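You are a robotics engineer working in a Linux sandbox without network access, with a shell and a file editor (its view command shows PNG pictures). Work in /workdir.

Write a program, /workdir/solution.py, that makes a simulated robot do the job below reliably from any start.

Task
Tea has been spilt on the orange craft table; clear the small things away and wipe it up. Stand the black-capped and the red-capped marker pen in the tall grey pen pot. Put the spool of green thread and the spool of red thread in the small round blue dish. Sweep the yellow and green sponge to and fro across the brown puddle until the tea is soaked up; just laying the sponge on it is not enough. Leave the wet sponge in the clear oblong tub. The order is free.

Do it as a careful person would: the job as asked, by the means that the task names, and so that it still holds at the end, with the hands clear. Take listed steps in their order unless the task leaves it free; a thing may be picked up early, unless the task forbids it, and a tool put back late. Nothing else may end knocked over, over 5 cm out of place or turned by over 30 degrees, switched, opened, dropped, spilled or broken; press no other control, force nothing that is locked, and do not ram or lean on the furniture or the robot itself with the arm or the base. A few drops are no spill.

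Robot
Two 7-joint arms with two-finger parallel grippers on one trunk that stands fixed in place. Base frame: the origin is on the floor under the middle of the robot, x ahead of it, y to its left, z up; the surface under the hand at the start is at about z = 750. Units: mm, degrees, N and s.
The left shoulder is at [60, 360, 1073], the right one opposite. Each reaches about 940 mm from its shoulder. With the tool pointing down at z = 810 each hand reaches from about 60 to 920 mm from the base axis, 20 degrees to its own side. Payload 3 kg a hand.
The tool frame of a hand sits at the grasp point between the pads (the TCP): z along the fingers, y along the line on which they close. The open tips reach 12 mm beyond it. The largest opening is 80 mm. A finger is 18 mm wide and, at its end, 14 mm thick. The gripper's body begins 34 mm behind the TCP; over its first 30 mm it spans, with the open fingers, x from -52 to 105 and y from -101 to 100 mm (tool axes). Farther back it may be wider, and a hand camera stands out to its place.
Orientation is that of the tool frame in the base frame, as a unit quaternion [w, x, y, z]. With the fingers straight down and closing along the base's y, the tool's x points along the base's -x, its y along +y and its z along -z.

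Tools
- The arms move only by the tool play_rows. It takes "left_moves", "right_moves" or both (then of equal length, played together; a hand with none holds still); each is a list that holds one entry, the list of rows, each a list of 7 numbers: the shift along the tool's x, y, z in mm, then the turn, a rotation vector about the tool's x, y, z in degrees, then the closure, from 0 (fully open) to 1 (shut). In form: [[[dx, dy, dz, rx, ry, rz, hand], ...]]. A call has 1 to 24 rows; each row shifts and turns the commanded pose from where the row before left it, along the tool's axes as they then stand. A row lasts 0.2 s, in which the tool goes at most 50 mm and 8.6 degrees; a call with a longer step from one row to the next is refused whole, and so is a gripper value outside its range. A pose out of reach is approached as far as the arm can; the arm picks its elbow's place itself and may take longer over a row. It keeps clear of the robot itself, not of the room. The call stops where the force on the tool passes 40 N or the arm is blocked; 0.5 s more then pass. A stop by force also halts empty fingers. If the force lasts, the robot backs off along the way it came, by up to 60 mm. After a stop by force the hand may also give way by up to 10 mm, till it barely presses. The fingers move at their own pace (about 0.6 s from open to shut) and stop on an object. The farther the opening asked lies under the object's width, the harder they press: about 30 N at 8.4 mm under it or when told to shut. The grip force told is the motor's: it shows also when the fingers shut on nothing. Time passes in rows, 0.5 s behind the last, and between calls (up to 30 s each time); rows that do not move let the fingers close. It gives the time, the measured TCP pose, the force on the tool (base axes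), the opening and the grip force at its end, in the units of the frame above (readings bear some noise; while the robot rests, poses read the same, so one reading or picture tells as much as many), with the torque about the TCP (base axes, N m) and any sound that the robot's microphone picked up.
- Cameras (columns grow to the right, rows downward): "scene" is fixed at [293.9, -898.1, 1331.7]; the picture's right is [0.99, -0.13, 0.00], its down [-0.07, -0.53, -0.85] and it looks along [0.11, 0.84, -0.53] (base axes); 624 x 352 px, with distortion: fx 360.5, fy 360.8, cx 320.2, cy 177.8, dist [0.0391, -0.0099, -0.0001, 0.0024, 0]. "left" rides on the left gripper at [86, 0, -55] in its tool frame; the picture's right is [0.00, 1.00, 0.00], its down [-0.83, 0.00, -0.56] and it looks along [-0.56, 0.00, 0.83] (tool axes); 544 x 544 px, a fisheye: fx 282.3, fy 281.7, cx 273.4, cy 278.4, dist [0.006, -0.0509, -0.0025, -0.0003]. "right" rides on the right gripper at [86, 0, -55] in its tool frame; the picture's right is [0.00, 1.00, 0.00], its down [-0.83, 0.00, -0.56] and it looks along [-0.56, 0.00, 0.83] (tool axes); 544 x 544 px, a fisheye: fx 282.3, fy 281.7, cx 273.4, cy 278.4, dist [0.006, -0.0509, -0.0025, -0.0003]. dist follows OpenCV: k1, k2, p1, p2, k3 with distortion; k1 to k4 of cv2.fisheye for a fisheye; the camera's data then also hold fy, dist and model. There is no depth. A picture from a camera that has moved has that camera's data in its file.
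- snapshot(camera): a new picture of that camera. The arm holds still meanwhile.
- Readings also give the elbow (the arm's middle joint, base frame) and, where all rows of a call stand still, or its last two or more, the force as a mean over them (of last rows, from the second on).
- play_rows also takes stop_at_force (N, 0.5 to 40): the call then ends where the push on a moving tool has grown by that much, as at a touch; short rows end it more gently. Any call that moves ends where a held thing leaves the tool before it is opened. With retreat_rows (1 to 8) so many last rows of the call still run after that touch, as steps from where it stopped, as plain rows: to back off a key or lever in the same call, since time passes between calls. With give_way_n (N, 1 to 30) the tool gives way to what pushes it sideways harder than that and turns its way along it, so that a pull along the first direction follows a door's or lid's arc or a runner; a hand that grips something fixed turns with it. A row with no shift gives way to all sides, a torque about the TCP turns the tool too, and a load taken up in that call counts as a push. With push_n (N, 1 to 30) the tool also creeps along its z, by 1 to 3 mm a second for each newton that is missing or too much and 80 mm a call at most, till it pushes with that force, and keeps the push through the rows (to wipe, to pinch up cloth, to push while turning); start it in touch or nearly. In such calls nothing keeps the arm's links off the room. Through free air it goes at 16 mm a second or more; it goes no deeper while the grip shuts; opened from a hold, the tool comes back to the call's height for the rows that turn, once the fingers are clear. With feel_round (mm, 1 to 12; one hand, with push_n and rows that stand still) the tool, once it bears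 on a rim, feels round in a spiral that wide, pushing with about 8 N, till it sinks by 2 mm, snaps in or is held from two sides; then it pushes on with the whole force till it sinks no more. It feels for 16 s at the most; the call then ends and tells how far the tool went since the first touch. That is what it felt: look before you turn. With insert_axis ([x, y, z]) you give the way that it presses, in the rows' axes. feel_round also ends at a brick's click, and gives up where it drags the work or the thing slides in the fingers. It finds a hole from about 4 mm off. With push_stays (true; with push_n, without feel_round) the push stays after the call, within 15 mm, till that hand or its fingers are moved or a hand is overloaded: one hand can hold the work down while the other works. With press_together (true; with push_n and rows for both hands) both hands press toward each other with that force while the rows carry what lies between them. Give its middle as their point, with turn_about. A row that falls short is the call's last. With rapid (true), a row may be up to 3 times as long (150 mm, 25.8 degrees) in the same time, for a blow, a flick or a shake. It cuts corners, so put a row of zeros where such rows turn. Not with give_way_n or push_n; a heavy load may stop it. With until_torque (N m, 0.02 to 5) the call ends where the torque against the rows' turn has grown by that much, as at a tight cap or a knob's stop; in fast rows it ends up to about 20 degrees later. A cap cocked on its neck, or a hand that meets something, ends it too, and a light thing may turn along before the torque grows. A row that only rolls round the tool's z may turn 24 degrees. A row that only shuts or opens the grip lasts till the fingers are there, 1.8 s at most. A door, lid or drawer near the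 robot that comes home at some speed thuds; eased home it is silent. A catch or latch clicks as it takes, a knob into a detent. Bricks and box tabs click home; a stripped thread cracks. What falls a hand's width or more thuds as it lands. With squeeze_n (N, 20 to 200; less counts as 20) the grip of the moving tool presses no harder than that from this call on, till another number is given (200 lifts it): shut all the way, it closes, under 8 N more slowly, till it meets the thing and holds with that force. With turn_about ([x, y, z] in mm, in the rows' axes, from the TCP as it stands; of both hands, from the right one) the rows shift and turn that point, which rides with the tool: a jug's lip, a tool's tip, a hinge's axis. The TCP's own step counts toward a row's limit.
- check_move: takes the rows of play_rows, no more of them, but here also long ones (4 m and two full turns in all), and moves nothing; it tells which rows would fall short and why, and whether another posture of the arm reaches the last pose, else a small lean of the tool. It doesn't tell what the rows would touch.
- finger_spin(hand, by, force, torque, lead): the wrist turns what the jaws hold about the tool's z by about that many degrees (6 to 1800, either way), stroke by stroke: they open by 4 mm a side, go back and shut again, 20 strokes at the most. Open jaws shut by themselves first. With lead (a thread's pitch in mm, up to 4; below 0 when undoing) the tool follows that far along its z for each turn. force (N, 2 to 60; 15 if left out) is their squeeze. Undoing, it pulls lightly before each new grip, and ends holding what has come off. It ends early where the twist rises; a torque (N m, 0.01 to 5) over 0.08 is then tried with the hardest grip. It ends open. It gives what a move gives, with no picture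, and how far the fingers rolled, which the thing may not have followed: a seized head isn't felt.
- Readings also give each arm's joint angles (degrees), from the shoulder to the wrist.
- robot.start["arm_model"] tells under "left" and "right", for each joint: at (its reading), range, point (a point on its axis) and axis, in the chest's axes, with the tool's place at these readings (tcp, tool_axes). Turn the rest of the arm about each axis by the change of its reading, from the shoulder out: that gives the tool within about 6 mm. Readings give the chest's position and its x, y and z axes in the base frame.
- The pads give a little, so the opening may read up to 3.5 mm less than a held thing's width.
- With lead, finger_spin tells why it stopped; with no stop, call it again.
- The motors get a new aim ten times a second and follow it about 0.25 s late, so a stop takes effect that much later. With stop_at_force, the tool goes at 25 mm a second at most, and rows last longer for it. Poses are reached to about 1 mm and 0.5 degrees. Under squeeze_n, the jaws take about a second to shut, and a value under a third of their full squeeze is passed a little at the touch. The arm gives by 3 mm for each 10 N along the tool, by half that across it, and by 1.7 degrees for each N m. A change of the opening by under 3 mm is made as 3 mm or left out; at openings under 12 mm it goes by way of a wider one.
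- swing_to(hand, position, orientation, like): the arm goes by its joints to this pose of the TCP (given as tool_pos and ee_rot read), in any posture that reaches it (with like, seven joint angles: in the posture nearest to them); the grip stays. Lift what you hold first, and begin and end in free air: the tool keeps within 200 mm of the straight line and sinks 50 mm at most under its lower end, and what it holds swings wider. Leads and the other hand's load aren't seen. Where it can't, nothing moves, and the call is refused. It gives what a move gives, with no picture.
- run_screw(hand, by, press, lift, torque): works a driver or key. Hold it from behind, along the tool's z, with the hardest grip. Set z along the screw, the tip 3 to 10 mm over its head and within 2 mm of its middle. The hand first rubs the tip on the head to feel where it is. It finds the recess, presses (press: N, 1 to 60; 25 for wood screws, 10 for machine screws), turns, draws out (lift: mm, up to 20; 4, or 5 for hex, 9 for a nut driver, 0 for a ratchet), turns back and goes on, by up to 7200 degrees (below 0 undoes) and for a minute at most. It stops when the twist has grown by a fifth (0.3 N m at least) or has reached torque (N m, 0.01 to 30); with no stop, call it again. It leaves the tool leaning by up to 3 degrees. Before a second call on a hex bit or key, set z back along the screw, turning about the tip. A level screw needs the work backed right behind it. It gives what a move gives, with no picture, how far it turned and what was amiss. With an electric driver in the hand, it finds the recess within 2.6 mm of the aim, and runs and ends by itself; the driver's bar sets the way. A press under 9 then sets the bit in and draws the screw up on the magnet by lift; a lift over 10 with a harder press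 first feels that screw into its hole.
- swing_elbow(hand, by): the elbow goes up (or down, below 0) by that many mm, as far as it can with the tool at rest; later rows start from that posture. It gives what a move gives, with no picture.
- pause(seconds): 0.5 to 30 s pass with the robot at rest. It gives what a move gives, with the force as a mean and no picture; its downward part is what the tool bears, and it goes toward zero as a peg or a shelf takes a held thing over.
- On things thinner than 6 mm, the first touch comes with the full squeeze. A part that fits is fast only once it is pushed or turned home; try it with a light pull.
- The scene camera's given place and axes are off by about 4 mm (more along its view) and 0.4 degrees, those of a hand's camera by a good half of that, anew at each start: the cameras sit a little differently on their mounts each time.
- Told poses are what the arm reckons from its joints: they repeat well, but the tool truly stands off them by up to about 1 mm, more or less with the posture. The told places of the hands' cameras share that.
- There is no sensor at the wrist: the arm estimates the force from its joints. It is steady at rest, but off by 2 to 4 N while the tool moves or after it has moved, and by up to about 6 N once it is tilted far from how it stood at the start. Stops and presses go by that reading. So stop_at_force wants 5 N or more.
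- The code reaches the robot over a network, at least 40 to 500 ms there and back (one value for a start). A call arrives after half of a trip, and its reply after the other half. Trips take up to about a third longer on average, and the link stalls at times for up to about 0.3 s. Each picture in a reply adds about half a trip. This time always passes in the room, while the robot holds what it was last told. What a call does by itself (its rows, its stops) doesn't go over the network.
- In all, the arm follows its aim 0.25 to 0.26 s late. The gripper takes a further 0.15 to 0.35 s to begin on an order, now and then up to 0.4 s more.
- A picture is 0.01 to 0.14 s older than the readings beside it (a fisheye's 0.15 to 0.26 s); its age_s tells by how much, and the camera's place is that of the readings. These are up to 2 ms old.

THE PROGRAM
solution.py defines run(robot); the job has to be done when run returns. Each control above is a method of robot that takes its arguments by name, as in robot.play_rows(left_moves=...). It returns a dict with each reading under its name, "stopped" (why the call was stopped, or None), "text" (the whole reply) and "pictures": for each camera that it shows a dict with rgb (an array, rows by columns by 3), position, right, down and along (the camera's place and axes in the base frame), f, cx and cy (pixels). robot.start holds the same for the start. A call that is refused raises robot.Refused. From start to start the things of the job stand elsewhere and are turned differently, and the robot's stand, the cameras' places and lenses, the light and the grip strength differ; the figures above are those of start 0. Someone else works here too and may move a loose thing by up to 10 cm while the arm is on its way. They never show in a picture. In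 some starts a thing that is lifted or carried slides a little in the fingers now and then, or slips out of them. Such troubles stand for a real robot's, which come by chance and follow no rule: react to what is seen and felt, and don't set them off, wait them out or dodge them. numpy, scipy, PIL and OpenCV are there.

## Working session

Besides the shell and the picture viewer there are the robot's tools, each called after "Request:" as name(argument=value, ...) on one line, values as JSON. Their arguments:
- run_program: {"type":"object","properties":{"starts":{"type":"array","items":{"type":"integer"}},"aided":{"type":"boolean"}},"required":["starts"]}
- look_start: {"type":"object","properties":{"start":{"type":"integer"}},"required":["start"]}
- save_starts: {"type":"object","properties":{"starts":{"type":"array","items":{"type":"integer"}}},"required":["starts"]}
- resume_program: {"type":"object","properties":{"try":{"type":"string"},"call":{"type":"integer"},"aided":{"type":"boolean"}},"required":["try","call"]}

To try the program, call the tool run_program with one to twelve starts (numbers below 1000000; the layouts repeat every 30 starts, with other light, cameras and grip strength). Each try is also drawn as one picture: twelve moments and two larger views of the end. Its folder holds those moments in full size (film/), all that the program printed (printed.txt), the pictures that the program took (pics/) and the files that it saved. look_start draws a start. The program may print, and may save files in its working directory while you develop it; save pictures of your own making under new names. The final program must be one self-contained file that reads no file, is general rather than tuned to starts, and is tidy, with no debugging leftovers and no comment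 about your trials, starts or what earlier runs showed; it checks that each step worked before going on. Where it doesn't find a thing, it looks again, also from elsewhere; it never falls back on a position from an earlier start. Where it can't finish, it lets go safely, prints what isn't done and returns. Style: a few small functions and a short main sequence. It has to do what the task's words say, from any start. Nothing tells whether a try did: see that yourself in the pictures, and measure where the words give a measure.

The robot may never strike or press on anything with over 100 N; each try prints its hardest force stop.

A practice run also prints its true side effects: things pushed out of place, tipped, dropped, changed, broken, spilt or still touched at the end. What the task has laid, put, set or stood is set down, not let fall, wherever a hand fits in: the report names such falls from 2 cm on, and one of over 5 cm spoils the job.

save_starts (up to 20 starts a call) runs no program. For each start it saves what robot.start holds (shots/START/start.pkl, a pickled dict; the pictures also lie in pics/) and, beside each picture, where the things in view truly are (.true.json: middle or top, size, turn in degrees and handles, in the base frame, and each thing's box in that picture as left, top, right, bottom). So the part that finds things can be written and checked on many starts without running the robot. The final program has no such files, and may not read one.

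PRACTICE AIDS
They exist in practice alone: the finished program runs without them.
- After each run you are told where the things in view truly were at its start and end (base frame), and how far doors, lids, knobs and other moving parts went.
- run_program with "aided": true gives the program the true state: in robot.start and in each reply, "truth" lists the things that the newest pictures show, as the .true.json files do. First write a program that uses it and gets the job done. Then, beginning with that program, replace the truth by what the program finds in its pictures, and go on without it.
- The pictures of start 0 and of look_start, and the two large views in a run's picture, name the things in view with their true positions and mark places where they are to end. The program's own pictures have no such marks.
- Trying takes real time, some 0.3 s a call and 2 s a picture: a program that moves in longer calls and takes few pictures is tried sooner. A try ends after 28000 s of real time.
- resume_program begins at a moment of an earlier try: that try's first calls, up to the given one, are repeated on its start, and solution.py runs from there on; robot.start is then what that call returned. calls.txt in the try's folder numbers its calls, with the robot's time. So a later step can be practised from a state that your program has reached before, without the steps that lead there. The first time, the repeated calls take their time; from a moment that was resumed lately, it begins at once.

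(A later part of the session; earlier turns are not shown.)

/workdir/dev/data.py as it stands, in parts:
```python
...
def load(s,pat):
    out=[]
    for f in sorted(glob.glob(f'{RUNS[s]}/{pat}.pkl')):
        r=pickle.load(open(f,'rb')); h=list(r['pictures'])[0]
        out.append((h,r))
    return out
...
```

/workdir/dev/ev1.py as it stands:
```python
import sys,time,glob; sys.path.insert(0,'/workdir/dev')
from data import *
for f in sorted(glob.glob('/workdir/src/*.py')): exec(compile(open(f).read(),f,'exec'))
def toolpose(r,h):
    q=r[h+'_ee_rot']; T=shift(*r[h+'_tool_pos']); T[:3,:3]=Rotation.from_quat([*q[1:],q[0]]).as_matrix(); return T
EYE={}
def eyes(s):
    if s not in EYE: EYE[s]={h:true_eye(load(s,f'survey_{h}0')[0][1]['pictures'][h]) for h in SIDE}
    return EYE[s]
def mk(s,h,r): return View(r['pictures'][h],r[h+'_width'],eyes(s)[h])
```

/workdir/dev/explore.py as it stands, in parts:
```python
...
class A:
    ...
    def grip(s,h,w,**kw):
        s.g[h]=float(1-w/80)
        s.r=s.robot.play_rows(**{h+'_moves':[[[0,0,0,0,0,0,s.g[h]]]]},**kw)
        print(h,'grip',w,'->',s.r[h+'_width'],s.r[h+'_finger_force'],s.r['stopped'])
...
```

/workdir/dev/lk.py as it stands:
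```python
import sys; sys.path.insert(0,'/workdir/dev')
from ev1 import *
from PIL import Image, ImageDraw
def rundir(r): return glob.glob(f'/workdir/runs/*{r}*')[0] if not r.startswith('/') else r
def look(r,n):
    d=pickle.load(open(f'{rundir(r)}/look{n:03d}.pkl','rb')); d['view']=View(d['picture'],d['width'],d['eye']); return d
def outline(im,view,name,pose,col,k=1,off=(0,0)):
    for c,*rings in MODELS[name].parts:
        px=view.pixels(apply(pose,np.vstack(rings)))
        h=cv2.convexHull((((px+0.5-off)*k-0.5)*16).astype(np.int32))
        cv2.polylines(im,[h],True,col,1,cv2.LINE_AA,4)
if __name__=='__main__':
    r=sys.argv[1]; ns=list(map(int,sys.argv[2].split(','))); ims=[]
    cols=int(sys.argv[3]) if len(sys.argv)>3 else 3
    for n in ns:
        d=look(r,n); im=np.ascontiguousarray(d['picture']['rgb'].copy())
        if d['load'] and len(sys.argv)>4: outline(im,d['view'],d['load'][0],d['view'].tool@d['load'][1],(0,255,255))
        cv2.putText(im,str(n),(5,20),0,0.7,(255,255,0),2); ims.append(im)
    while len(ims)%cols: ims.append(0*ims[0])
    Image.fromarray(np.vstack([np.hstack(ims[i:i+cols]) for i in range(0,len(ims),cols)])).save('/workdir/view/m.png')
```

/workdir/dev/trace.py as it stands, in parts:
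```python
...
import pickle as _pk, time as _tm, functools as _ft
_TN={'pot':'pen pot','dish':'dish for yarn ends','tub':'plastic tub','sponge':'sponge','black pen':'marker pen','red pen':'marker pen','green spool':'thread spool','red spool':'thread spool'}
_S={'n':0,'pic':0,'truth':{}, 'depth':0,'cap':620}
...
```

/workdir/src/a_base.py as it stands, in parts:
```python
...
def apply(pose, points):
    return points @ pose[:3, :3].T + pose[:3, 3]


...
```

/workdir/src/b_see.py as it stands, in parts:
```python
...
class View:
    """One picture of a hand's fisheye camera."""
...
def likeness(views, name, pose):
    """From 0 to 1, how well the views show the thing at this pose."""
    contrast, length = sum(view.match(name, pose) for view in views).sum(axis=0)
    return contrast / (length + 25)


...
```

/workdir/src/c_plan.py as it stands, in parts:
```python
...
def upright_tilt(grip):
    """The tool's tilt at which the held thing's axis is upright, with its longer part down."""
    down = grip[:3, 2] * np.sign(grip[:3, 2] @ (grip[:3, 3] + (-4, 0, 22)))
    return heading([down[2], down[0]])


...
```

```bash
cd /workdir; awk '/WIPE_UP/{f=1} f' runs/013_start103/printed.txt | cut -c1-175 | head -110
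```

```text
WIPE_UP []  (call 107, cpu 49)
  PICK ['left', 'sponge']  (call 107, cpu 49)
    #108 t228 r move n6 -> (480,-479,1101) lean(0,10) yaw-0 err0.9 ok F[ 2  1 -2] w39.6/0.1 q5-7 [ -4  76 -13] model b76 r-14 sp261
    !! best_option OutOfReach('the left hand has no way there')
    !! pick OutOfReach('the left hand has no way there')
  PICK ['right', 'sponge']  (call 108, cpu 49)
    option c11 (758,-233,774) lean(-0,-0) yaw-29 op80
    #110 t233 r move n9 -> (758,-234,874) lean(0,-0) yaw-28 err1.5 ok F[-1  1  0] w79.4/0.1 q5-7 [-2 51 40] model b51 r39 sp98
    glance ['right', 'sponge']
      #111 look 28 right 
      find sponge: (757.7,-231.1,766.0) z[0.00,0.00,1.00] L0.79 err [ 0.7 -0.1  0. ]
    option c1 (758,-231,774) lean(-0,-0) yaw-28 op80
    #113 t239 r move{'stop_at_force': 10} n2 -> (758,-231,774) lean(0,-0) yaw-28 err0.5 ok F[2 2 0] w79.4/0.0 q5-7 [-2 43 40] model b43 r39 sp91
    STOPPED stopped in row 1 (right hand): the held thing left the tool; the commanded pose is now the measured one
    #114 fingers 47 -> w46.9 f5.8
    #115 t241 r move{'step': 20} n1 -> (758,-231,804) lean(-0,0) yaw-28 err0.2 ok F[0 2 0] w46.9/5.2 q5-7 [-2 45 40] model b46 r39 sp94
  SWEEP_TEA ['right']  (call 115, cpu 50)
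    #117 t250 r move n7 -> (744,-43,783) lean(0,-0) yaw30 err0.8 ok F[-1  0  0] w46.9/5.1 q5-7 [-14  52   1] model b51 r-5 sp48
    #119 t261 r move{'step': 15} n5 -> (746,-43,771) lean(-0,0) yaw30 err0.6 ok F[1 3 1] w46.9/5.3 q5-7 [-14  52   1] model b51 r-5 sp45
    #121 t263 r move n4 -> (690,-68,782) lean(0,0) yaw30 err0.8 ok F[2 2 0] w46.9/5.4 q5-7 [-14  42   3] model b41 r-5 sp107
    #123 t274 r move{'step': 15} n5 -> (690,-68,772) lean(0,0) yaw30 err1.0 ok F[ 0  2 -1] w46.9/4.8 q5-7 [-15  42   3] model b41 r-5 sp105
    #125 t276 r move n4 -> (776,-25,782) lean(0,-0) yaw30 err1.1 ok F[ 1  1 -2] w46.9/5.8 q5-7 [-13  62  -1] model b61 r-5 sp11
    #127 t283 r move{'step': 15} n5 -> (777,-26,772) lean(0,-0) yaw30 err1.4 ok F[ 1  3 -1] w46.9/5.5 q5-7 [-12  62  -1] model b61 r-5 sp10
    #129 t284 r move n3 -> (766,-32,782) lean(-0,0) yaw30 err1.3 ok F[ 0  2 -2] w46.9/5.3 q5-7 [-12  58   0] model b58 r-5 sp23
    #131 t293 r move{'step': 15} n5 -> (766,-30,772) lean(-0,-0) yaw30 err1.2 ok F[1 3 1] w46.9/5.9 q5-7 [-14  57   0] model b57 r-5 sp22
    #132 t299 r move n12 -> (480,-480,1100) lean(-0,10) yaw0 err0.5 ok F[ 1  2 -3] w46.9/5.6 q5-7 [ -3  76 -14] model b76 r-14 sp263
  #133 t304 l move n11 -> (701,96,1000) lean(-0,0) yaw0 err0.8 ok F[-1  1  1] w79.6/0.0 q5-7 [-20  65  34] model b63 r22 sp99
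  #134 look 29 left 
  #135 t309 l move n11 -> (480,481,1100) lean(0,10) yaw-0 err1.3 ok F[1 1 0] w79.6/0.1 q5-7 [  2  75 -19] model b76 r-14 sp263
  tea 234 spots (array([684.,  78.]), array([810., 228.]))
  SET_ASIDE ['right']  (call 135, cpu 56)
    #136 look 30 right tub L0.73
    option c42 (610,-710,773) lean(-0,-0) yaw-60 op80
    #138 t315 r move n9 -> (609,-711,818) lean(-0,0) yaw-60 err1.5 ok F[ 0  2 -2] w46.9/6.1 q5-7 [ 7 39 23] model b39 r28 sp153
    LET_DOWN ['right']  (call 138, cpu 57)
      #139 t317 r move{'stop_at_force': 10} n2 -> (610,-710,780) lean(-0,0) yaw-60 err0.4 ok F[ 3  2 -3] w46.9/5.7 q5-7 [ 8 36 23] model b36 r28 sp149
      #140 t319 r move{'step': 1.5, 'stop_at_force': 6} n1 -> (610,-710,774) lean(0,-0) yaw-60 err0.9 ok F[-2  2 -2] w46.9/5.9 q5-7 [ 8 36 22] model b35 r27 sp147
      #141 fingers 80 -> w79.9 f0.1
      #142 t322 r move{'step': 25} n2 -> (610,-710,817) lean(-0,0) yaw-60 err1.1 ok F[0 1 0] w79.9/0.1 q5-7 [ 7 39 24] model b39 r28 sp152
  PICK ['left', 'sponge']  (call 142, cpu 57)
    #143 t326 r move n9 -> (480,-481,1101) lean(0,10) yaw-0 err1.0 ok F[1 3 0] w79.9/0.0 q5-7 [ -3  75 -14] model b75 r-14 sp264
    !! best_option OutOfReach('the left hand has no way there')
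    !! pick OutOfReach('the left hand has no way there')
  PICK ['right', 'sponge']  (call 143, cpu 57)
    option c14 (610,-710,773) lean(-0,-0) yaw-60 op80
    #145 t330 r move n8 -> (609,-709,871) lean(-0,0) yaw-60 err1.9 ok F[ 1  2 -1] w79.9/0.0 q5-7 [ 7 45 23] model b45 r28 sp155
    glance ['right', 'sponge']
      #146 look 31 right 
      find sponge: (610.7,-710.7,765.0) z[0.00,0.00,1.00] L0.67 err [ 0.7 -0.7 -1. ]
    option c2 (611,-711,773) lean(-0,-0) yaw-60 op80
    #148 t336 r move{'stop_at_force': 10} n2 -> (611,-710,773) lean(-0,0) yaw-60 err0.5 ok F[ 0  1 -2] w79.9/0.1 q5-7 [ 7 35 23] model b35 r28 sp147
    #149 fingers 47 -> w48.2 f5.9
    #150 t339 r move{'step': 20} n1 -> (610,-711,803) lean(0,-0) yaw-60 err1.1 ok F[ 2  1 -3] w48.2/4.9 q5-7 [ 7 38 23] model b37 r27 sp151
  SWEEP_TEA ['right']  (call 150, cpu 58)
    #151 t344 r move n9 -> (480,-480,1100) lean(-0,10) yaw0 err0.5 ok F[ 0  1 -2] w48.2/4.9 q5-7 [ -3  76 -14] model b76 r-14 sp263
  #152 t349 l move n11 -> (700,96,999) lean(0,0) yaw0 err0.6 ok F[0 0 1] w79.6/0.2 q5-7 [-20  65  34] model b63 r23 sp99
  #153 look 32 left 
  #154 t354 l move n11 -> (481,481,1099) lean(0,10) yaw-0 err2.1 ok F[ 0  0 -1] w79.6/0.0 q5-7 [  2  75 -19] model b75 r-14 sp262
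  tea 241 spots (array([678.,  72.]), array([810., 228.]))
  SET_ASIDE ['right']  (call 154, cpu 60)
    #155 look 33 right tub L0.73
    option c42 (610,-710,773) lean(-0,-0) yaw-60 op80
    #157 t359 r move n9 -> (609,-709,817) lean(0,0) yaw-60 err1.8 ok F[ 1  1 -3] w48.2/5.3 q5-7 [ 8 40 23] model b39 r27 sp152
    LET_DOWN ['right']  (call 157, cpu 61)
      #158 t362 r move{'stop_at_force': 10} n2 -> (610,-710,780) lean(-0,-0) yaw-60 err0.4 ok F[0 2 0] w48.2/4.9 q5-7 [ 8 36 22] model b35 r28 sp150
      #159 t364 r move{'step': 1.5, 'stop_at_force': 6} n1 -> (610,-710,774) lean(-0,-0) yaw-60 err0.8 ok F[0 1 1] w48.2/5.8 q5-7 [ 8 35 22] model b35 r28 sp148
      #160 fingers 80 -> w80.1 f0.0
      #161 t367 r move{'step': 25} n2 -> (610,-709,816) lean(1,0) yaw-60 err0.6 ok F[ 0  2 -1] w80.1/0.3 q5-7 [ 8 40 22] model b40 r26 sp152
  PICK ['left', 'sponge']  (call 161, cpu 61)
    #162 t371 r move n9 -> (482,-478,1100) lean(-0,10) yaw-1 err2.6 ok F[-1  3  0] w80.1/0.0 q5-7 [ -3  76 -13] model b76 r-13 sp261
    !! best_option OutOfReach('the left hand has no way there')
    !! pick OutOfReach('the left hand has no way there')
  PICK ['right', 'sponge']  (call 162, cpu 61)
    option c14 (610,-710,773) lean(-0,-0) yaw-60 op80
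    #164 t375 r move n8 -> (611,-710,872) lean(0,-0) yaw-60 err1.4 ok F[ 3  3 -1] w80.1/0.1 q5-7 [ 5 45 24] model b44 r27 sp154
    glance ['right', 'sponge']
      #165 look 34 right 
      find sponge: (610.5,-710.8,765.0) z[0.00,0.00,1.00] L0.69 err [ 0.5 -0.8 -1. ]
    option c2 (610,-711,773) lean(-0,-0) yaw-60 op80
    #167 t381 r move{'stop_at_force': 10} n2 -> (610,-711,774) lean(0,0) yaw-60 err0.6 ok F[3 1 0] w80.1/0.1 q5-7 [ 7 35 23] model b35 r27 sp147
    STOPPED stopped in row 2 (right hand): the held thing left the tool; the commanded pose is now the measured one
    #168 fingers 47 -> w45.5 f6.0
    #169 t383 r move{'step': 20} n1 -> (610,-710,804) lean(0,0) yaw-60 err0.4 ok F[ 1  1 -3] w45.5/5.4 q5-7 [ 7 38 23] model b38 r27 sp151
  SWEEP_TEA ['right']  (call 169, cpu 62)
    #170 t388 r move n9 -> (479,-480,1099) lean(0,10) yaw0 err0.8 ok F[ 2  1 -2] w45.5/5.6 q5-7 [ -2  75 -14] model b76 r-14 sp264
  #171 t393 l move n11 -> (700,95,1000) lean(0,0) yaw-0 err0.7 ok F[ 0  1 -1] w79.6/0.0 q5-7 [-20  65  34] model b63 r22 sp99
  elbow {'hand': 'left', 'by': 200} [1.5, 31.7, 26.3, 87.5, -14.8, 64.4, 30.8] 393.8
  #173 look 35 left 
  #174 t399 l move n11 -> (478,480,1100) lean(0,10) yaw0 err1.8 ok F[0 1 0] w79.6/0.1 q5-7 [  0  76 -16] model b76 r-14 sp264
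  tea 236 spots (array([678.,  78.]), array([810., 228.]))
  SET_ASIDE ['right']  (call 174, cpu 62)
    #175 look 36 right tub L0.73
    option c42 (610,-710,773) lean(-0,-0) yaw-60 op80
    #177 t404 r move n9 -> (610,-711,818) lean(-0,0) yaw-60 err1.3 ok F[ 0  2 -2] w45.5/5.1 q5-7 [ 7 39 23] model b39 r28 sp153
    LET_DOWN ['right']  (call 177, cpu 63)
      #178 t406 r move{'stop_at_force': 10} n2 -> (609,-710,780) lean(0,-0) yaw-60 err0.8 ok F[1 2 1] w45.5/5.8 q5-7 [ 6 36 24] model b36 r28 sp149
      #179 t408 r move{'step': 1.5, 'stop_at_force': 6} n1 -> (610,-710,773) lean(0,-0) yaw-60 err0.5 ok F[1 1 0] w45.5/5.4 q5-7 [ 6 35 24] model b35 r28 sp147
      #180 fingers 80 -> w79.6 f0.2
      #181 t411 r move{'step': 25} n2 -> (609,-711,818) lean(0,-0) yaw-60 err0.4 ok F[-2  0  0] w79.6/0.1 q5-7 [ 6 39 23] model b39 r27 sp153
  PICK ['left', 'sponge']  (call 181, cpu 63)
    #182 t415 r move n9 -> (479,-480,1100) lean(-0,10) yaw0 err0.7 ok F[ 0  2 -1] w79.6/0.1 q5-7 [ -2  76 -14] model b76 r-14 sp263
    !! best_option OutOfReach('the left hand has no way there')
    !! pick OutOfReach('the left hand has no way there')
  PICK ['right', 'sponge']  (call 182, cpu 63)
    option c14 (610,-710,773) lean(-0,-0) yaw-60 op80
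    #184 t419 r move n8 -> (610,-711,873) lean(0,-0) yaw-60 err0.6 ok F[ 2  1 -1] w79.6/0.1 q5-7 [ 6 44 24] model b44 r27 sp155
    glance ['right', 'sponge']
      #185 look 37 right 
      find sponge: (610.4,-710.4,765.0) z[0.00,0.00,1.00] L0.70 err [ 0.4 -0.4 -1. ]
    option c2 (610,-710,773) lean(-0,-0) yaw-60 op80
```

```bash
cd /workdir; for r in runs/013_*; do echo == $r; grep -E "STOPPED|SOUND|!!|trying again|NONE|NOT SEEN|check:|elbow|tea " $r/printed.txt | cut -c1-130 | sort | uniq -c | sort -rn | head -12; done; grep -h "held " runs/013_*/printed.txt | grep -v STOPPED | python3 -c "
import sys,re
for l in sys.stdin:
    m=re.findall(r'-?\d+\.\d*',l)
    if len(m)>=9:
        a=list(map(float,m)); d=(a[4]-a[0],a[6]-a[2],a[7]-a[3])
        if abs(d[0])>4.5 or abs(d[1])>5 or abs(d[2])>6: print(l.strip())
"
```

```text
== runs/013_start102
      2     !! pick OutOfReach('the left hand has no way there')
      2     !! best_option OutOfReach('the left hand has no way there')
      1   tea 176 spots (array([588., -78.]), array([858., 132.]))
      1   tea 151 spots (array([750.,   6.]), array([858., 132.]))
      1   tea 147 spots (array([750.,   6.]), array([858., 132.]))
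      1   tea 1279 spots (array([ 612., -132.]), array([846., 126.]))
      1   tea 0 spots 
      1   find sponge: NONE
      1   elbow {'hand': 'left', 'by': 200} [14.0, 39.2, 21.8, 74.1, -14.4, 69.3, 36.5] 349.6
      1     find green spool: NONE
== runs/013_start103
      8     !! pick OutOfReach('the left hand has no way there')
      8     !! best_option OutOfReach('the left hand has no way there')
      3     STOPPED stopped in row 2 (right hand): the held thing left the tool; the commanded pose is now the measured one
      2   tea 240 spots (array([678.,  72.]), array([810., 228.]))
      2   tea 239 spots (array([678.,  72.]), array([810., 228.]))
      1   tea 241 spots (array([678.,  72.]), array([810., 228.]))
      1   tea 236 spots (array([678.,  78.]), array([810., 228.]))
      1   tea 236 spots (array([678.,  72.]), array([810., 228.]))
      1   tea 234 spots (array([684.,  78.]), array([810., 228.]))
      1   tea 1215 spots (array([558., -36.]), array([804., 210.]))
      1   elbow {'hand': 'left', 'by': 200} [1.5, 31.7, 26.3, 87.5, -14.8, 64.4, 30.8] 393.8
      1     find red spool: NONE
== runs/013_start104
      1 trying again: the black pen slipped out
      1   tea 33 spots (array([492., 138.]), array([522., 174.]))
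      1   tea 1212 spots (array([492., -30.]), array([726., 222.]))
      1   tea 0 spots 
      1   find sponge: NONE
      1   !! put_away Setback('the black pen slipped out')
      1     find red spool: NONE
      1     STOPPED stopped in row 3 (right hand): the held thing left the tool; the commanded pose is now the measured one
      1     STOPPED stopped in row 3 (left hand): the held thing left the tool; the commanded pose is now the measured one
      1     !! pick Setback('the black pen slipped out')
      1     !! move Setback('the black pen slipped out')
      1       find red spool: NONE
== runs/013_start105
      1   tea 1165 spots (array([ 576., -126.]), array([798., 120.]))
      1   tea 0 spots 
      1   find sponge: NONE
      1     held red pen NOT SEEN L0.24
== runs/013_start107
      1 trying again: the black pen slipped out
      1   tea 1168 spots (array([624., -54.]), array([852., 180.]))
      1   tea 0 spots 
      1   find black pen: NONE
      1   !! put_away Setback('the black pen slipped out')
      1     held green spool NOT SEEN L0.17
      1     find red spool: NONE
      1     STOPPED stopped in row 3 (left hand): the held thing left the tool; the commanded pose is now the measured one
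      1     !! pick Setback('the black pen slipped out')
      1     !! move Setback('the black pen slipped out')
== runs/013_start111
      1 trying again: the fingers missed the red pen
      1   tea 6 spots (array([558.,  42.]), array([570.,  54.]))
      1   tea 1103 spots (array([ 582., -120.]), array([780., 126.]))
      1   tea 0 spots 
      1   find sponge: NONE
      1   !! put_away Setback('the fingers missed the red pen')
      1     held red pen NOT SEEN L0.27
      1     find red pen: NONE
      1     !! pick Setback('the fingers missed the red pen')
== runs/013_start113
      2     find red pen: NONE
      1   tea 1345 spots (array([ 444., -180.]), array([708.,  72.]))
      1   tea 0 spots 
      1   find sponge: NONE
      1     held red pen NOT SEEN L0.20
      1     held black pen NOT SEEN L0.28
      1     find green spool: NONE
      1     STOPPED stopped in row 3 (right hand): the held thing left the tool; the commanded pose is now the measured one
== runs/013_start119
      1   tea 4 spots (array([558.,  48.]), array([564.,  54.]))
      1   tea 1121 spots (array([ 582., -114.]), array([798., 126.]))
      1   tea 0 spots 
      1     find red spool: NONE
      1     find green spool: NONE
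      1     STOPPED stopped in row 6 (left hand): the force on the tool changed by as much as was asked; the commanded pose now lies on th
held red pen: [31.5 -0.  39.6] tilt50.1 -> [31.4 -0.  33.2] tilt49.4 L0.45
held green spool: [-6.8  0.  23.9] tilt-15.9 -> [-13.6   0.   28.2] tilt-19.5 L0.37
held black pen: [32.1  0.  15.5] tilt75.0 -> [20.9  0.  25.5] tilt65.8 L0.56
held green spool: [-0.6  0.  24.9] tilt-2.3 -> [ 4.6 -0.  12.3] tilt-17.3 L0.35
held red spool: [-10.2  -0.   23.3] tilt-28.2 -> [-15.5   0.   21.7] tilt-43.0 L0.65
held green spool: [-6.2  0.  23.5] tilt-16.0 -> [-11.3   0.   26.8] tilt-17.4 L0.36
held black pen: [ 1.8  0.  12.3] tilt45.0 -> [-3.3  0.  17.7] tilt46.7 L0.68
held red spool: [-3.4  0.  27.9] tilt-0.4 -> [-8.8  0.  30.7] tilt-4.3 L0.38
held red spool: [-1.8  0.  25.1] tilt-0.7 -> [-7.1 -0.  28.3] tilt-3.8 L0.38
held red pen: [35. -0.  5.] tilt90.0 -> [33.5 -0.   0.8] tilt83.6 L0.70
held green spool: [-5.4  0.  20.4] tilt-17.7 -> [-11.5  -0.   25.7] tilt-17.6 L0.38
held black pen: [10.  0.  5.] tilt90.0 -> [4.7 0.  6.7] tilt82.9 L0.60
held black pen: [10.  0.  6.] tilt90.0 -> [9.2 0.  6.1] tilt83.0 L0.61
held green spool: [-8.6 -0.  26. ] tilt-15.4 -> [-13.3  -0.   27.7] tilt-19.9 L0.41
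```

View /workdir/runs/013_start105/film.png

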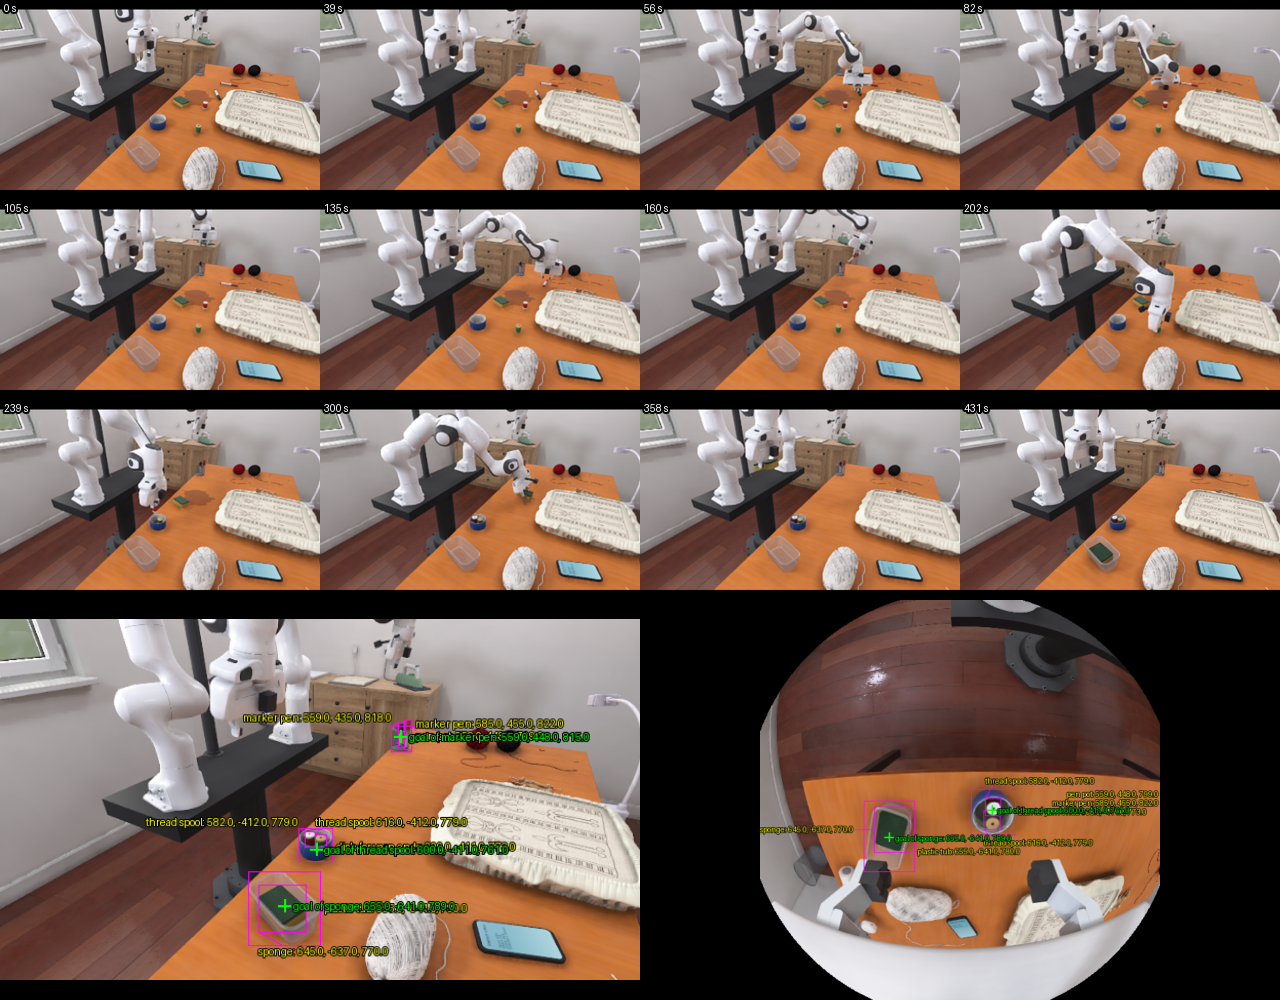

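```bash
cd /workdir; for r in 104 107 111; do echo == $r; grep -B14 -A32 -m1 -E "!! (move|pick)" runs/013_start$r/printed.txt | grep -vE "find (dish|tub|green|red spool|sponge)|look [0-9]+ (left|right) $|(559|56[01]|70[01]|699|479|48[01]),-?(1[67].|3[23].|4[78].),1[01]" | cut -c1-165; done
```

```text
== 104
  tea 1212 spots (array([492., -30.]), array([726., 222.]))
PUT_AWAY ['black pen']  (call 12, cpu 22)
  PICK ['left', 'black pen']  (call 12, cpu 22)
    option c15 (548,204,767) lean(39,8) yaw-78 op46
    #14 t46 l move n9 -> (547,203,868) lean(39,8) yaw-79 err1.8 ok F[ 0  0 -2] w79.9/0.0 q5-7 [-37  73 -28] model b70 r-31 sp203
    glance ['left', 'black pen']
      find black pen: (539.0,251.8,759.0) z[0.20,-0.98,0.00] L0.87 err [-0.   0.8  0. ]
    option c0 (549,206,767) lean(39,8) yaw-78 op46
    #17 t53 l move{'stop_at_force': 10} n2 -> (549,205,766) lean(39,8) yaw-78 err1.2 ok F[-1  1  1] w45.9/0.2 q5-7 [-42  65 -22] model b62 r-26 sp189
    #18 fingers 0 -> w19.4 f35.3
    STOPPED stopped in row 3 (left hand): the held thing left the tool; the commanded pose is now the measured one
    !! move Setback('the black pen slipped out')
    !! pick Setback('the black pen slipped out')
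  !! put_away Setback('the black pen slipped out')
RECOVER []  (call 19, cpu 23)
trying again: the black pen slipped out
  #20 t58 l move{'step': 20} n1 -> (549,206,867) lean(39,8) yaw-78 err0.6 ok F[ 1  2 -2] w0.0/27.5 q5-7 [-37  73 -28] model b70 r-31 sp202
  survey []
    #22 t68 l move n9 -> (562,171,1098) lean(0,10) yaw0 err2.4 ok F[ 0  2 -1] w79.6/0.0 q5-7 [ 3 77 19] model b78 r19 sp177
    find pot: (688.9,661.4,799.0) z[0.00,0.00,1.00] L0.77 err [-2.1 -0.6  0. ]
    find black pen: (532.0,247.8,759.0) z[0.19,-0.98,0.00] L0.88 err [-1.  -1.2  1. ]
    find red pen: (729.4,120.2,759.0) z[0.43,-0.90,0.00] L0.83 err [-0.6 -0.8  0. ]
PUT_AWAY ['black pen']  (call 33, cpu 40)
  PICK ['left', 'black pen']  (call 33, cpu 40)
    option c15 (541,202,767) lean(39,8) yaw-79 op46
    #35 t109 l move n9 -> (542,202,868) lean(39,8) yaw-79 err2.0 ok F[1 1 0] w79.6/0.1 q5-7 [-38  73 -27] model b69 r-31 sp207
    glance ['left', 'black pen']
== 107
  tea 1168 spots (array([624., -54.]), array([852., 180.]))
PUT_AWAY ['black pen']  (call 12, cpu 21)
  PICK ['left', 'black pen']  (call 12, cpu 21)
    option c96 (901,409,766) lean(1,-15) yaw5 op46
    #14 t44 l move n12 -> (901,410,865) lean(1,-15) yaw5 err1.4 ok F[1 1 0] w80.0/0.1 q5-7 [ 3 50  1] model b50 r2 sp14
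    glance ['left', 'black pen']
      find black pen: (864.4,407.4,759.0) z[1.00,0.09,0.00] L0.82 err [0.4 1.4 0. ]
    option c86 (899,411,766) lean(1,-15) yaw5 op46
    #17 t50 l move{'stop_at_force': 10} n2 -> (899,410,766) lean(2,-15) yaw6 err0.4 ok F[0 1 0] w45.9/0.1 q5-7 [ 3 45  2] model b45 r3 sp6
    #18 fingers 0 -> w18.9 f38.4
    STOPPED stopped in row 3 (left hand): the held thing left the tool; the commanded pose is now the measured one
    !! move Setback('the black pen slipped out')
    !! pick Setback('the black pen slipped out')
  !! put_away Setback('the black pen slipped out')
RECOVER []  (call 19, cpu 22)
trying again: the black pen slipped out
  #20 t55 l move{'step': 20} n1 -> (899,410,866) lean(2,-15) yaw6 err0.9 ok F[ 1  0 -1] w0.0/27.3 q5-7 [ 3 48  2] model b48 r3 sp17
  survey []
    find pot: (777.5,581.6,799.0) z[0.00,0.00,1.00] L0.78 err [ 3.5 -0.4  0. ]
    find black pen: (865.4,406.2,759.0) z[1.00,0.10,0.00] L0.70 err [ 1.4 -0.8  0. ]
    find red pen: (867.8,504.5,759.0) z[0.00,-1.00,0.00] L0.85 err [ 3.8 -1.5  0. ]
PUT_AWAY ['black pen']  (call 33, cpu 39)
  PICK ['left', 'black pen']  (call 33, cpu 39)
    option c96 (900,410,766) lean(1,-15) yaw6 op46
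    #35 t106 l move n12 -> (900,411,865) lean(2,-15) yaw6 err1.6 ok F[1 0 1] w79.4/0.1 q5-7 [ 0 49  2] model b50 r3 sp15
    glance ['left', 'black pen']
== 111
    find pot: (691.5,244.4,799.0) z[0.00,0.00,1.00] L0.80 err [-0.5  1.4  0. ]
    find black pen: (689.8,234.9,819.9) z[-0.03,-0.40,0.92] L0.74 err [0.8 2.9 1.9]
PUT_AWAY ['red pen']  (call 30, cpu 29)
  PICK ['left', 'red pen']  (call 30, cpu 29)
    option c71 (771,483,764) lean(0,-0) yaw2 op46
    #32 t89 l move n8 -> (771,484,865) lean(0,0) yaw2 err1.2 ok F[-1  3 -1] w79.7/0.0 q5-7 [ 3 52 -9] model b52 r-8 sp85
    glance ['left', 'red pen']
      find red pen: (735.9,483.2,759.0) z[1.00,0.03,0.00] L0.82 err [-0.1  2.2  0. ]
    option c55 (771,484,764) lean(0,-0) yaw2 op46
    #35 t96 l move{'stop_at_force': 10} n2 -> (771,484,764) lean(0,0) yaw2 err0.5 ok F[ 0  2 -2] w45.6/0.0 q5-7 [ 3 44 -9] model b45 r-8 sp77
    #36 fingers 0 -> w0.0 f26.0
    #37 fingers 46 -> w46.1 f0.1
    !! pick Setback('the fingers missed the red pen')
  !! put_away Setback('the fingers missed the red pen')
RECOVER []  (call 37, cpu 29)
trying again: the fingers missed the red pen
  #38 t101 l move{'step': 20} n1 -> (770,484,834) lean(0,0) yaw2 err0.5 ok F[-2  3 -2] w46.1/0.0 q5-7 [  2  50 -10] model b50 r-8 sp85
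  survey []
    find pot: (691.6,243.8,799.0) z[0.00,0.00,1.00] L0.80 err [-0.4  0.8  0. ]
    find black pen: (689.4,232.9,818.4) z[-0.03,-0.45,0.89] L0.67 err [0.4 0.9 0.4]
    find red pen: (720.6,427.1,759.0) z[1.00,-0.00,0.00] L0.85 err [0.6 1.1 1. ]
PUT_AWAY ['red pen']  (call 51, cpu 51)
  PICK ['left', 'red pen']  (call 51, cpu 51)
    option c63 (756,427,766) lean(0,15) yaw-0 op46
    #53 t156 l move n9 -> (755,426,865) lean(0,15) yaw-0 err1.6 ok F[ 2  4 -3] w79.9/0.1 q5-7 [-2 74 -4] model b74 r-5 sp52
    glance ['left', 'red pen']
```

```bash
cd /workdir; export OMP_NUM_THREADS=1 OPENBLAS_NUM_THREADS=1; cat > dev/h2.py <<'E'
import sys; sys.path.insert(0,'/workdir/dev')
from lk import *
TN={'sponge':'sponge','black pen':'marker pen','red pen':'marker pen','green spool':'thread spool','red spool':'thread spool'}
for f in sorted(glob.glob(f'/workdir/runs/{sys.argv[1]}*/look*.pkl')):
    d=pickle.load(open(f,'rb'))
    if not d['load'] or not d['truth']: continue
    v=View(d['picture'],d['width'],d['eye']); name,grip=d['load']; P=v.tool@grip
    c=[t for t in d['truth'] if t['name']==TN[name]]
    if not c: continue
    t=min(c,key=lambda t:np.linalg.norm(np.array(t['centre'])-P[:3,3]))
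    loc=apply(np.linalg.inv(v.tool),np.array(t['centre'],float)); e=grip[:3,3]-loc
    if np.linalg.norm(e)>float(sys.argv[2]): print(f[14:].replace('.pkl',''),name,'z%.0f'%v.tool[2,3],'true',loc.round(1),'err',e.round(1),'tilt%.0f'%upright_tilt(grip),'L%.2f'%likeness([v],name,P))
E
python3 dev/h2.py 013 4.5
```

```text
013_start102/look017 green spool z811 true [-6.1 -0.1 22.8] err [-7.5  0.1  5.4] tilt-19 L0.37
013_start102/look033 sponge z941 true [-32.8  -0.5  18.7] err [ 0.8  0.5 -5.7] tilt0 L0.52
013_start103/look008 black pen z796 true [30.8 -0.7 15.9] err [-9.9  0.7  9.6] tilt66 L0.56
013_start103/look020 green spool z810 true [ 0.8 -0.4 24. ] err [  3.8   0.4 -11.7] tilt-17 L0.35
013_start103/look025 red spool z812 true [-9.   0.1 21. ] err [-6.5 -0.1  0.6] tilt-43 L0.65
013_start104/look026 green spool z811 true [-5.2  1.4 22.8] err [-6.1 -1.4  4. ] tilt-17 L0.36
013_start104/look038 sponge z940 true [-30.9   1.   21.1] err [-1.1 -1.  -8.1] tilt0 L0.18
013_start105/look008 black pen z797 true [ 1.4  0.5 12.1] err [-4.7 -0.5  5.5] tilt47 L0.68
013_start105/look014 red pen z793 true [9.7 0.5 4.1] err [-2.4 -0.5  4. ] tilt90 L0.73
013_start105/look016 red pen z1018 true [30.4 -2.  36.1] err [-0.2  2.   4.5] tilt49 L0.63
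013_start105/look021 green spool z810 true [-2.8 -0.6 24.8] err [-3.5  0.6  3.5] tilt-2 L0.43
013_start105/look025 red spool z810 true [-2.  -1.  24.9] err [-6.8  1.   5.8] tilt-4 L0.38
013_start105/look031 sponge z938 true [-32.1  -0.7  19.1] err [ 0.1  0.7 -6.1] tilt0 L0.29
013_start105/look032 sponge z829 true [-33.3  -0.9  17.9] err [ 1.3  0.9 -4.9] tilt0 L0.40
013_start107/look038 sponge z939 true [-30.9  -2.1  19.7] err [-1.1  2.1 -6.7] tilt0 L0.29
013_start111/look027 green spool z810 true [-1.9 -1.4 23.4] err [-3.4  1.4  3.1] tilt-2 L0.44
013_start111/look031 red spool z809 true [-1.4 -1.6 23.4] err [-5.7  1.6  4.8] tilt-4 L0.38
013_start111/look038 sponge z940 true [-32.4  -0.4  19. ] err [ 0.4  0.4 -6. ] tilt0 L0.25
013_start113/look021 green spool z811 true [-5.6  1.6 22.3] err [-5.9 -1.6  3.4] tilt-18 L0.38
013_start113/look032 sponge z939 true [-31.6   0.5  19.8] err [-0.4 -0.5 -6.8] tilt0 L0.30
013_start119/look008 black pen z793 true [9.9 0.2 4.5] err [-3.2 -0.2  4.2] tilt90 L0.70
013_start119/look031 green spool z812 true [-5.4  0.5 23.1] err [-7.9 -0.5  4.6] tilt-20 L0.41
013_start119/look035 red spool z884 true [ 0.1 -0.  24.1] err [-4.4  0.   3.8] tilt-2 L0.53
013_start119/look036 red spool z810 true [ 0.9  0.2 23.7] err [-5.2 -0.2  3.4] tilt-3 L0.35
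013_start119/look044 sponge z939 true [-30.4   0.9  18.7] err [-1.6 -0.9 -5.7] tilt0 L0.27
```

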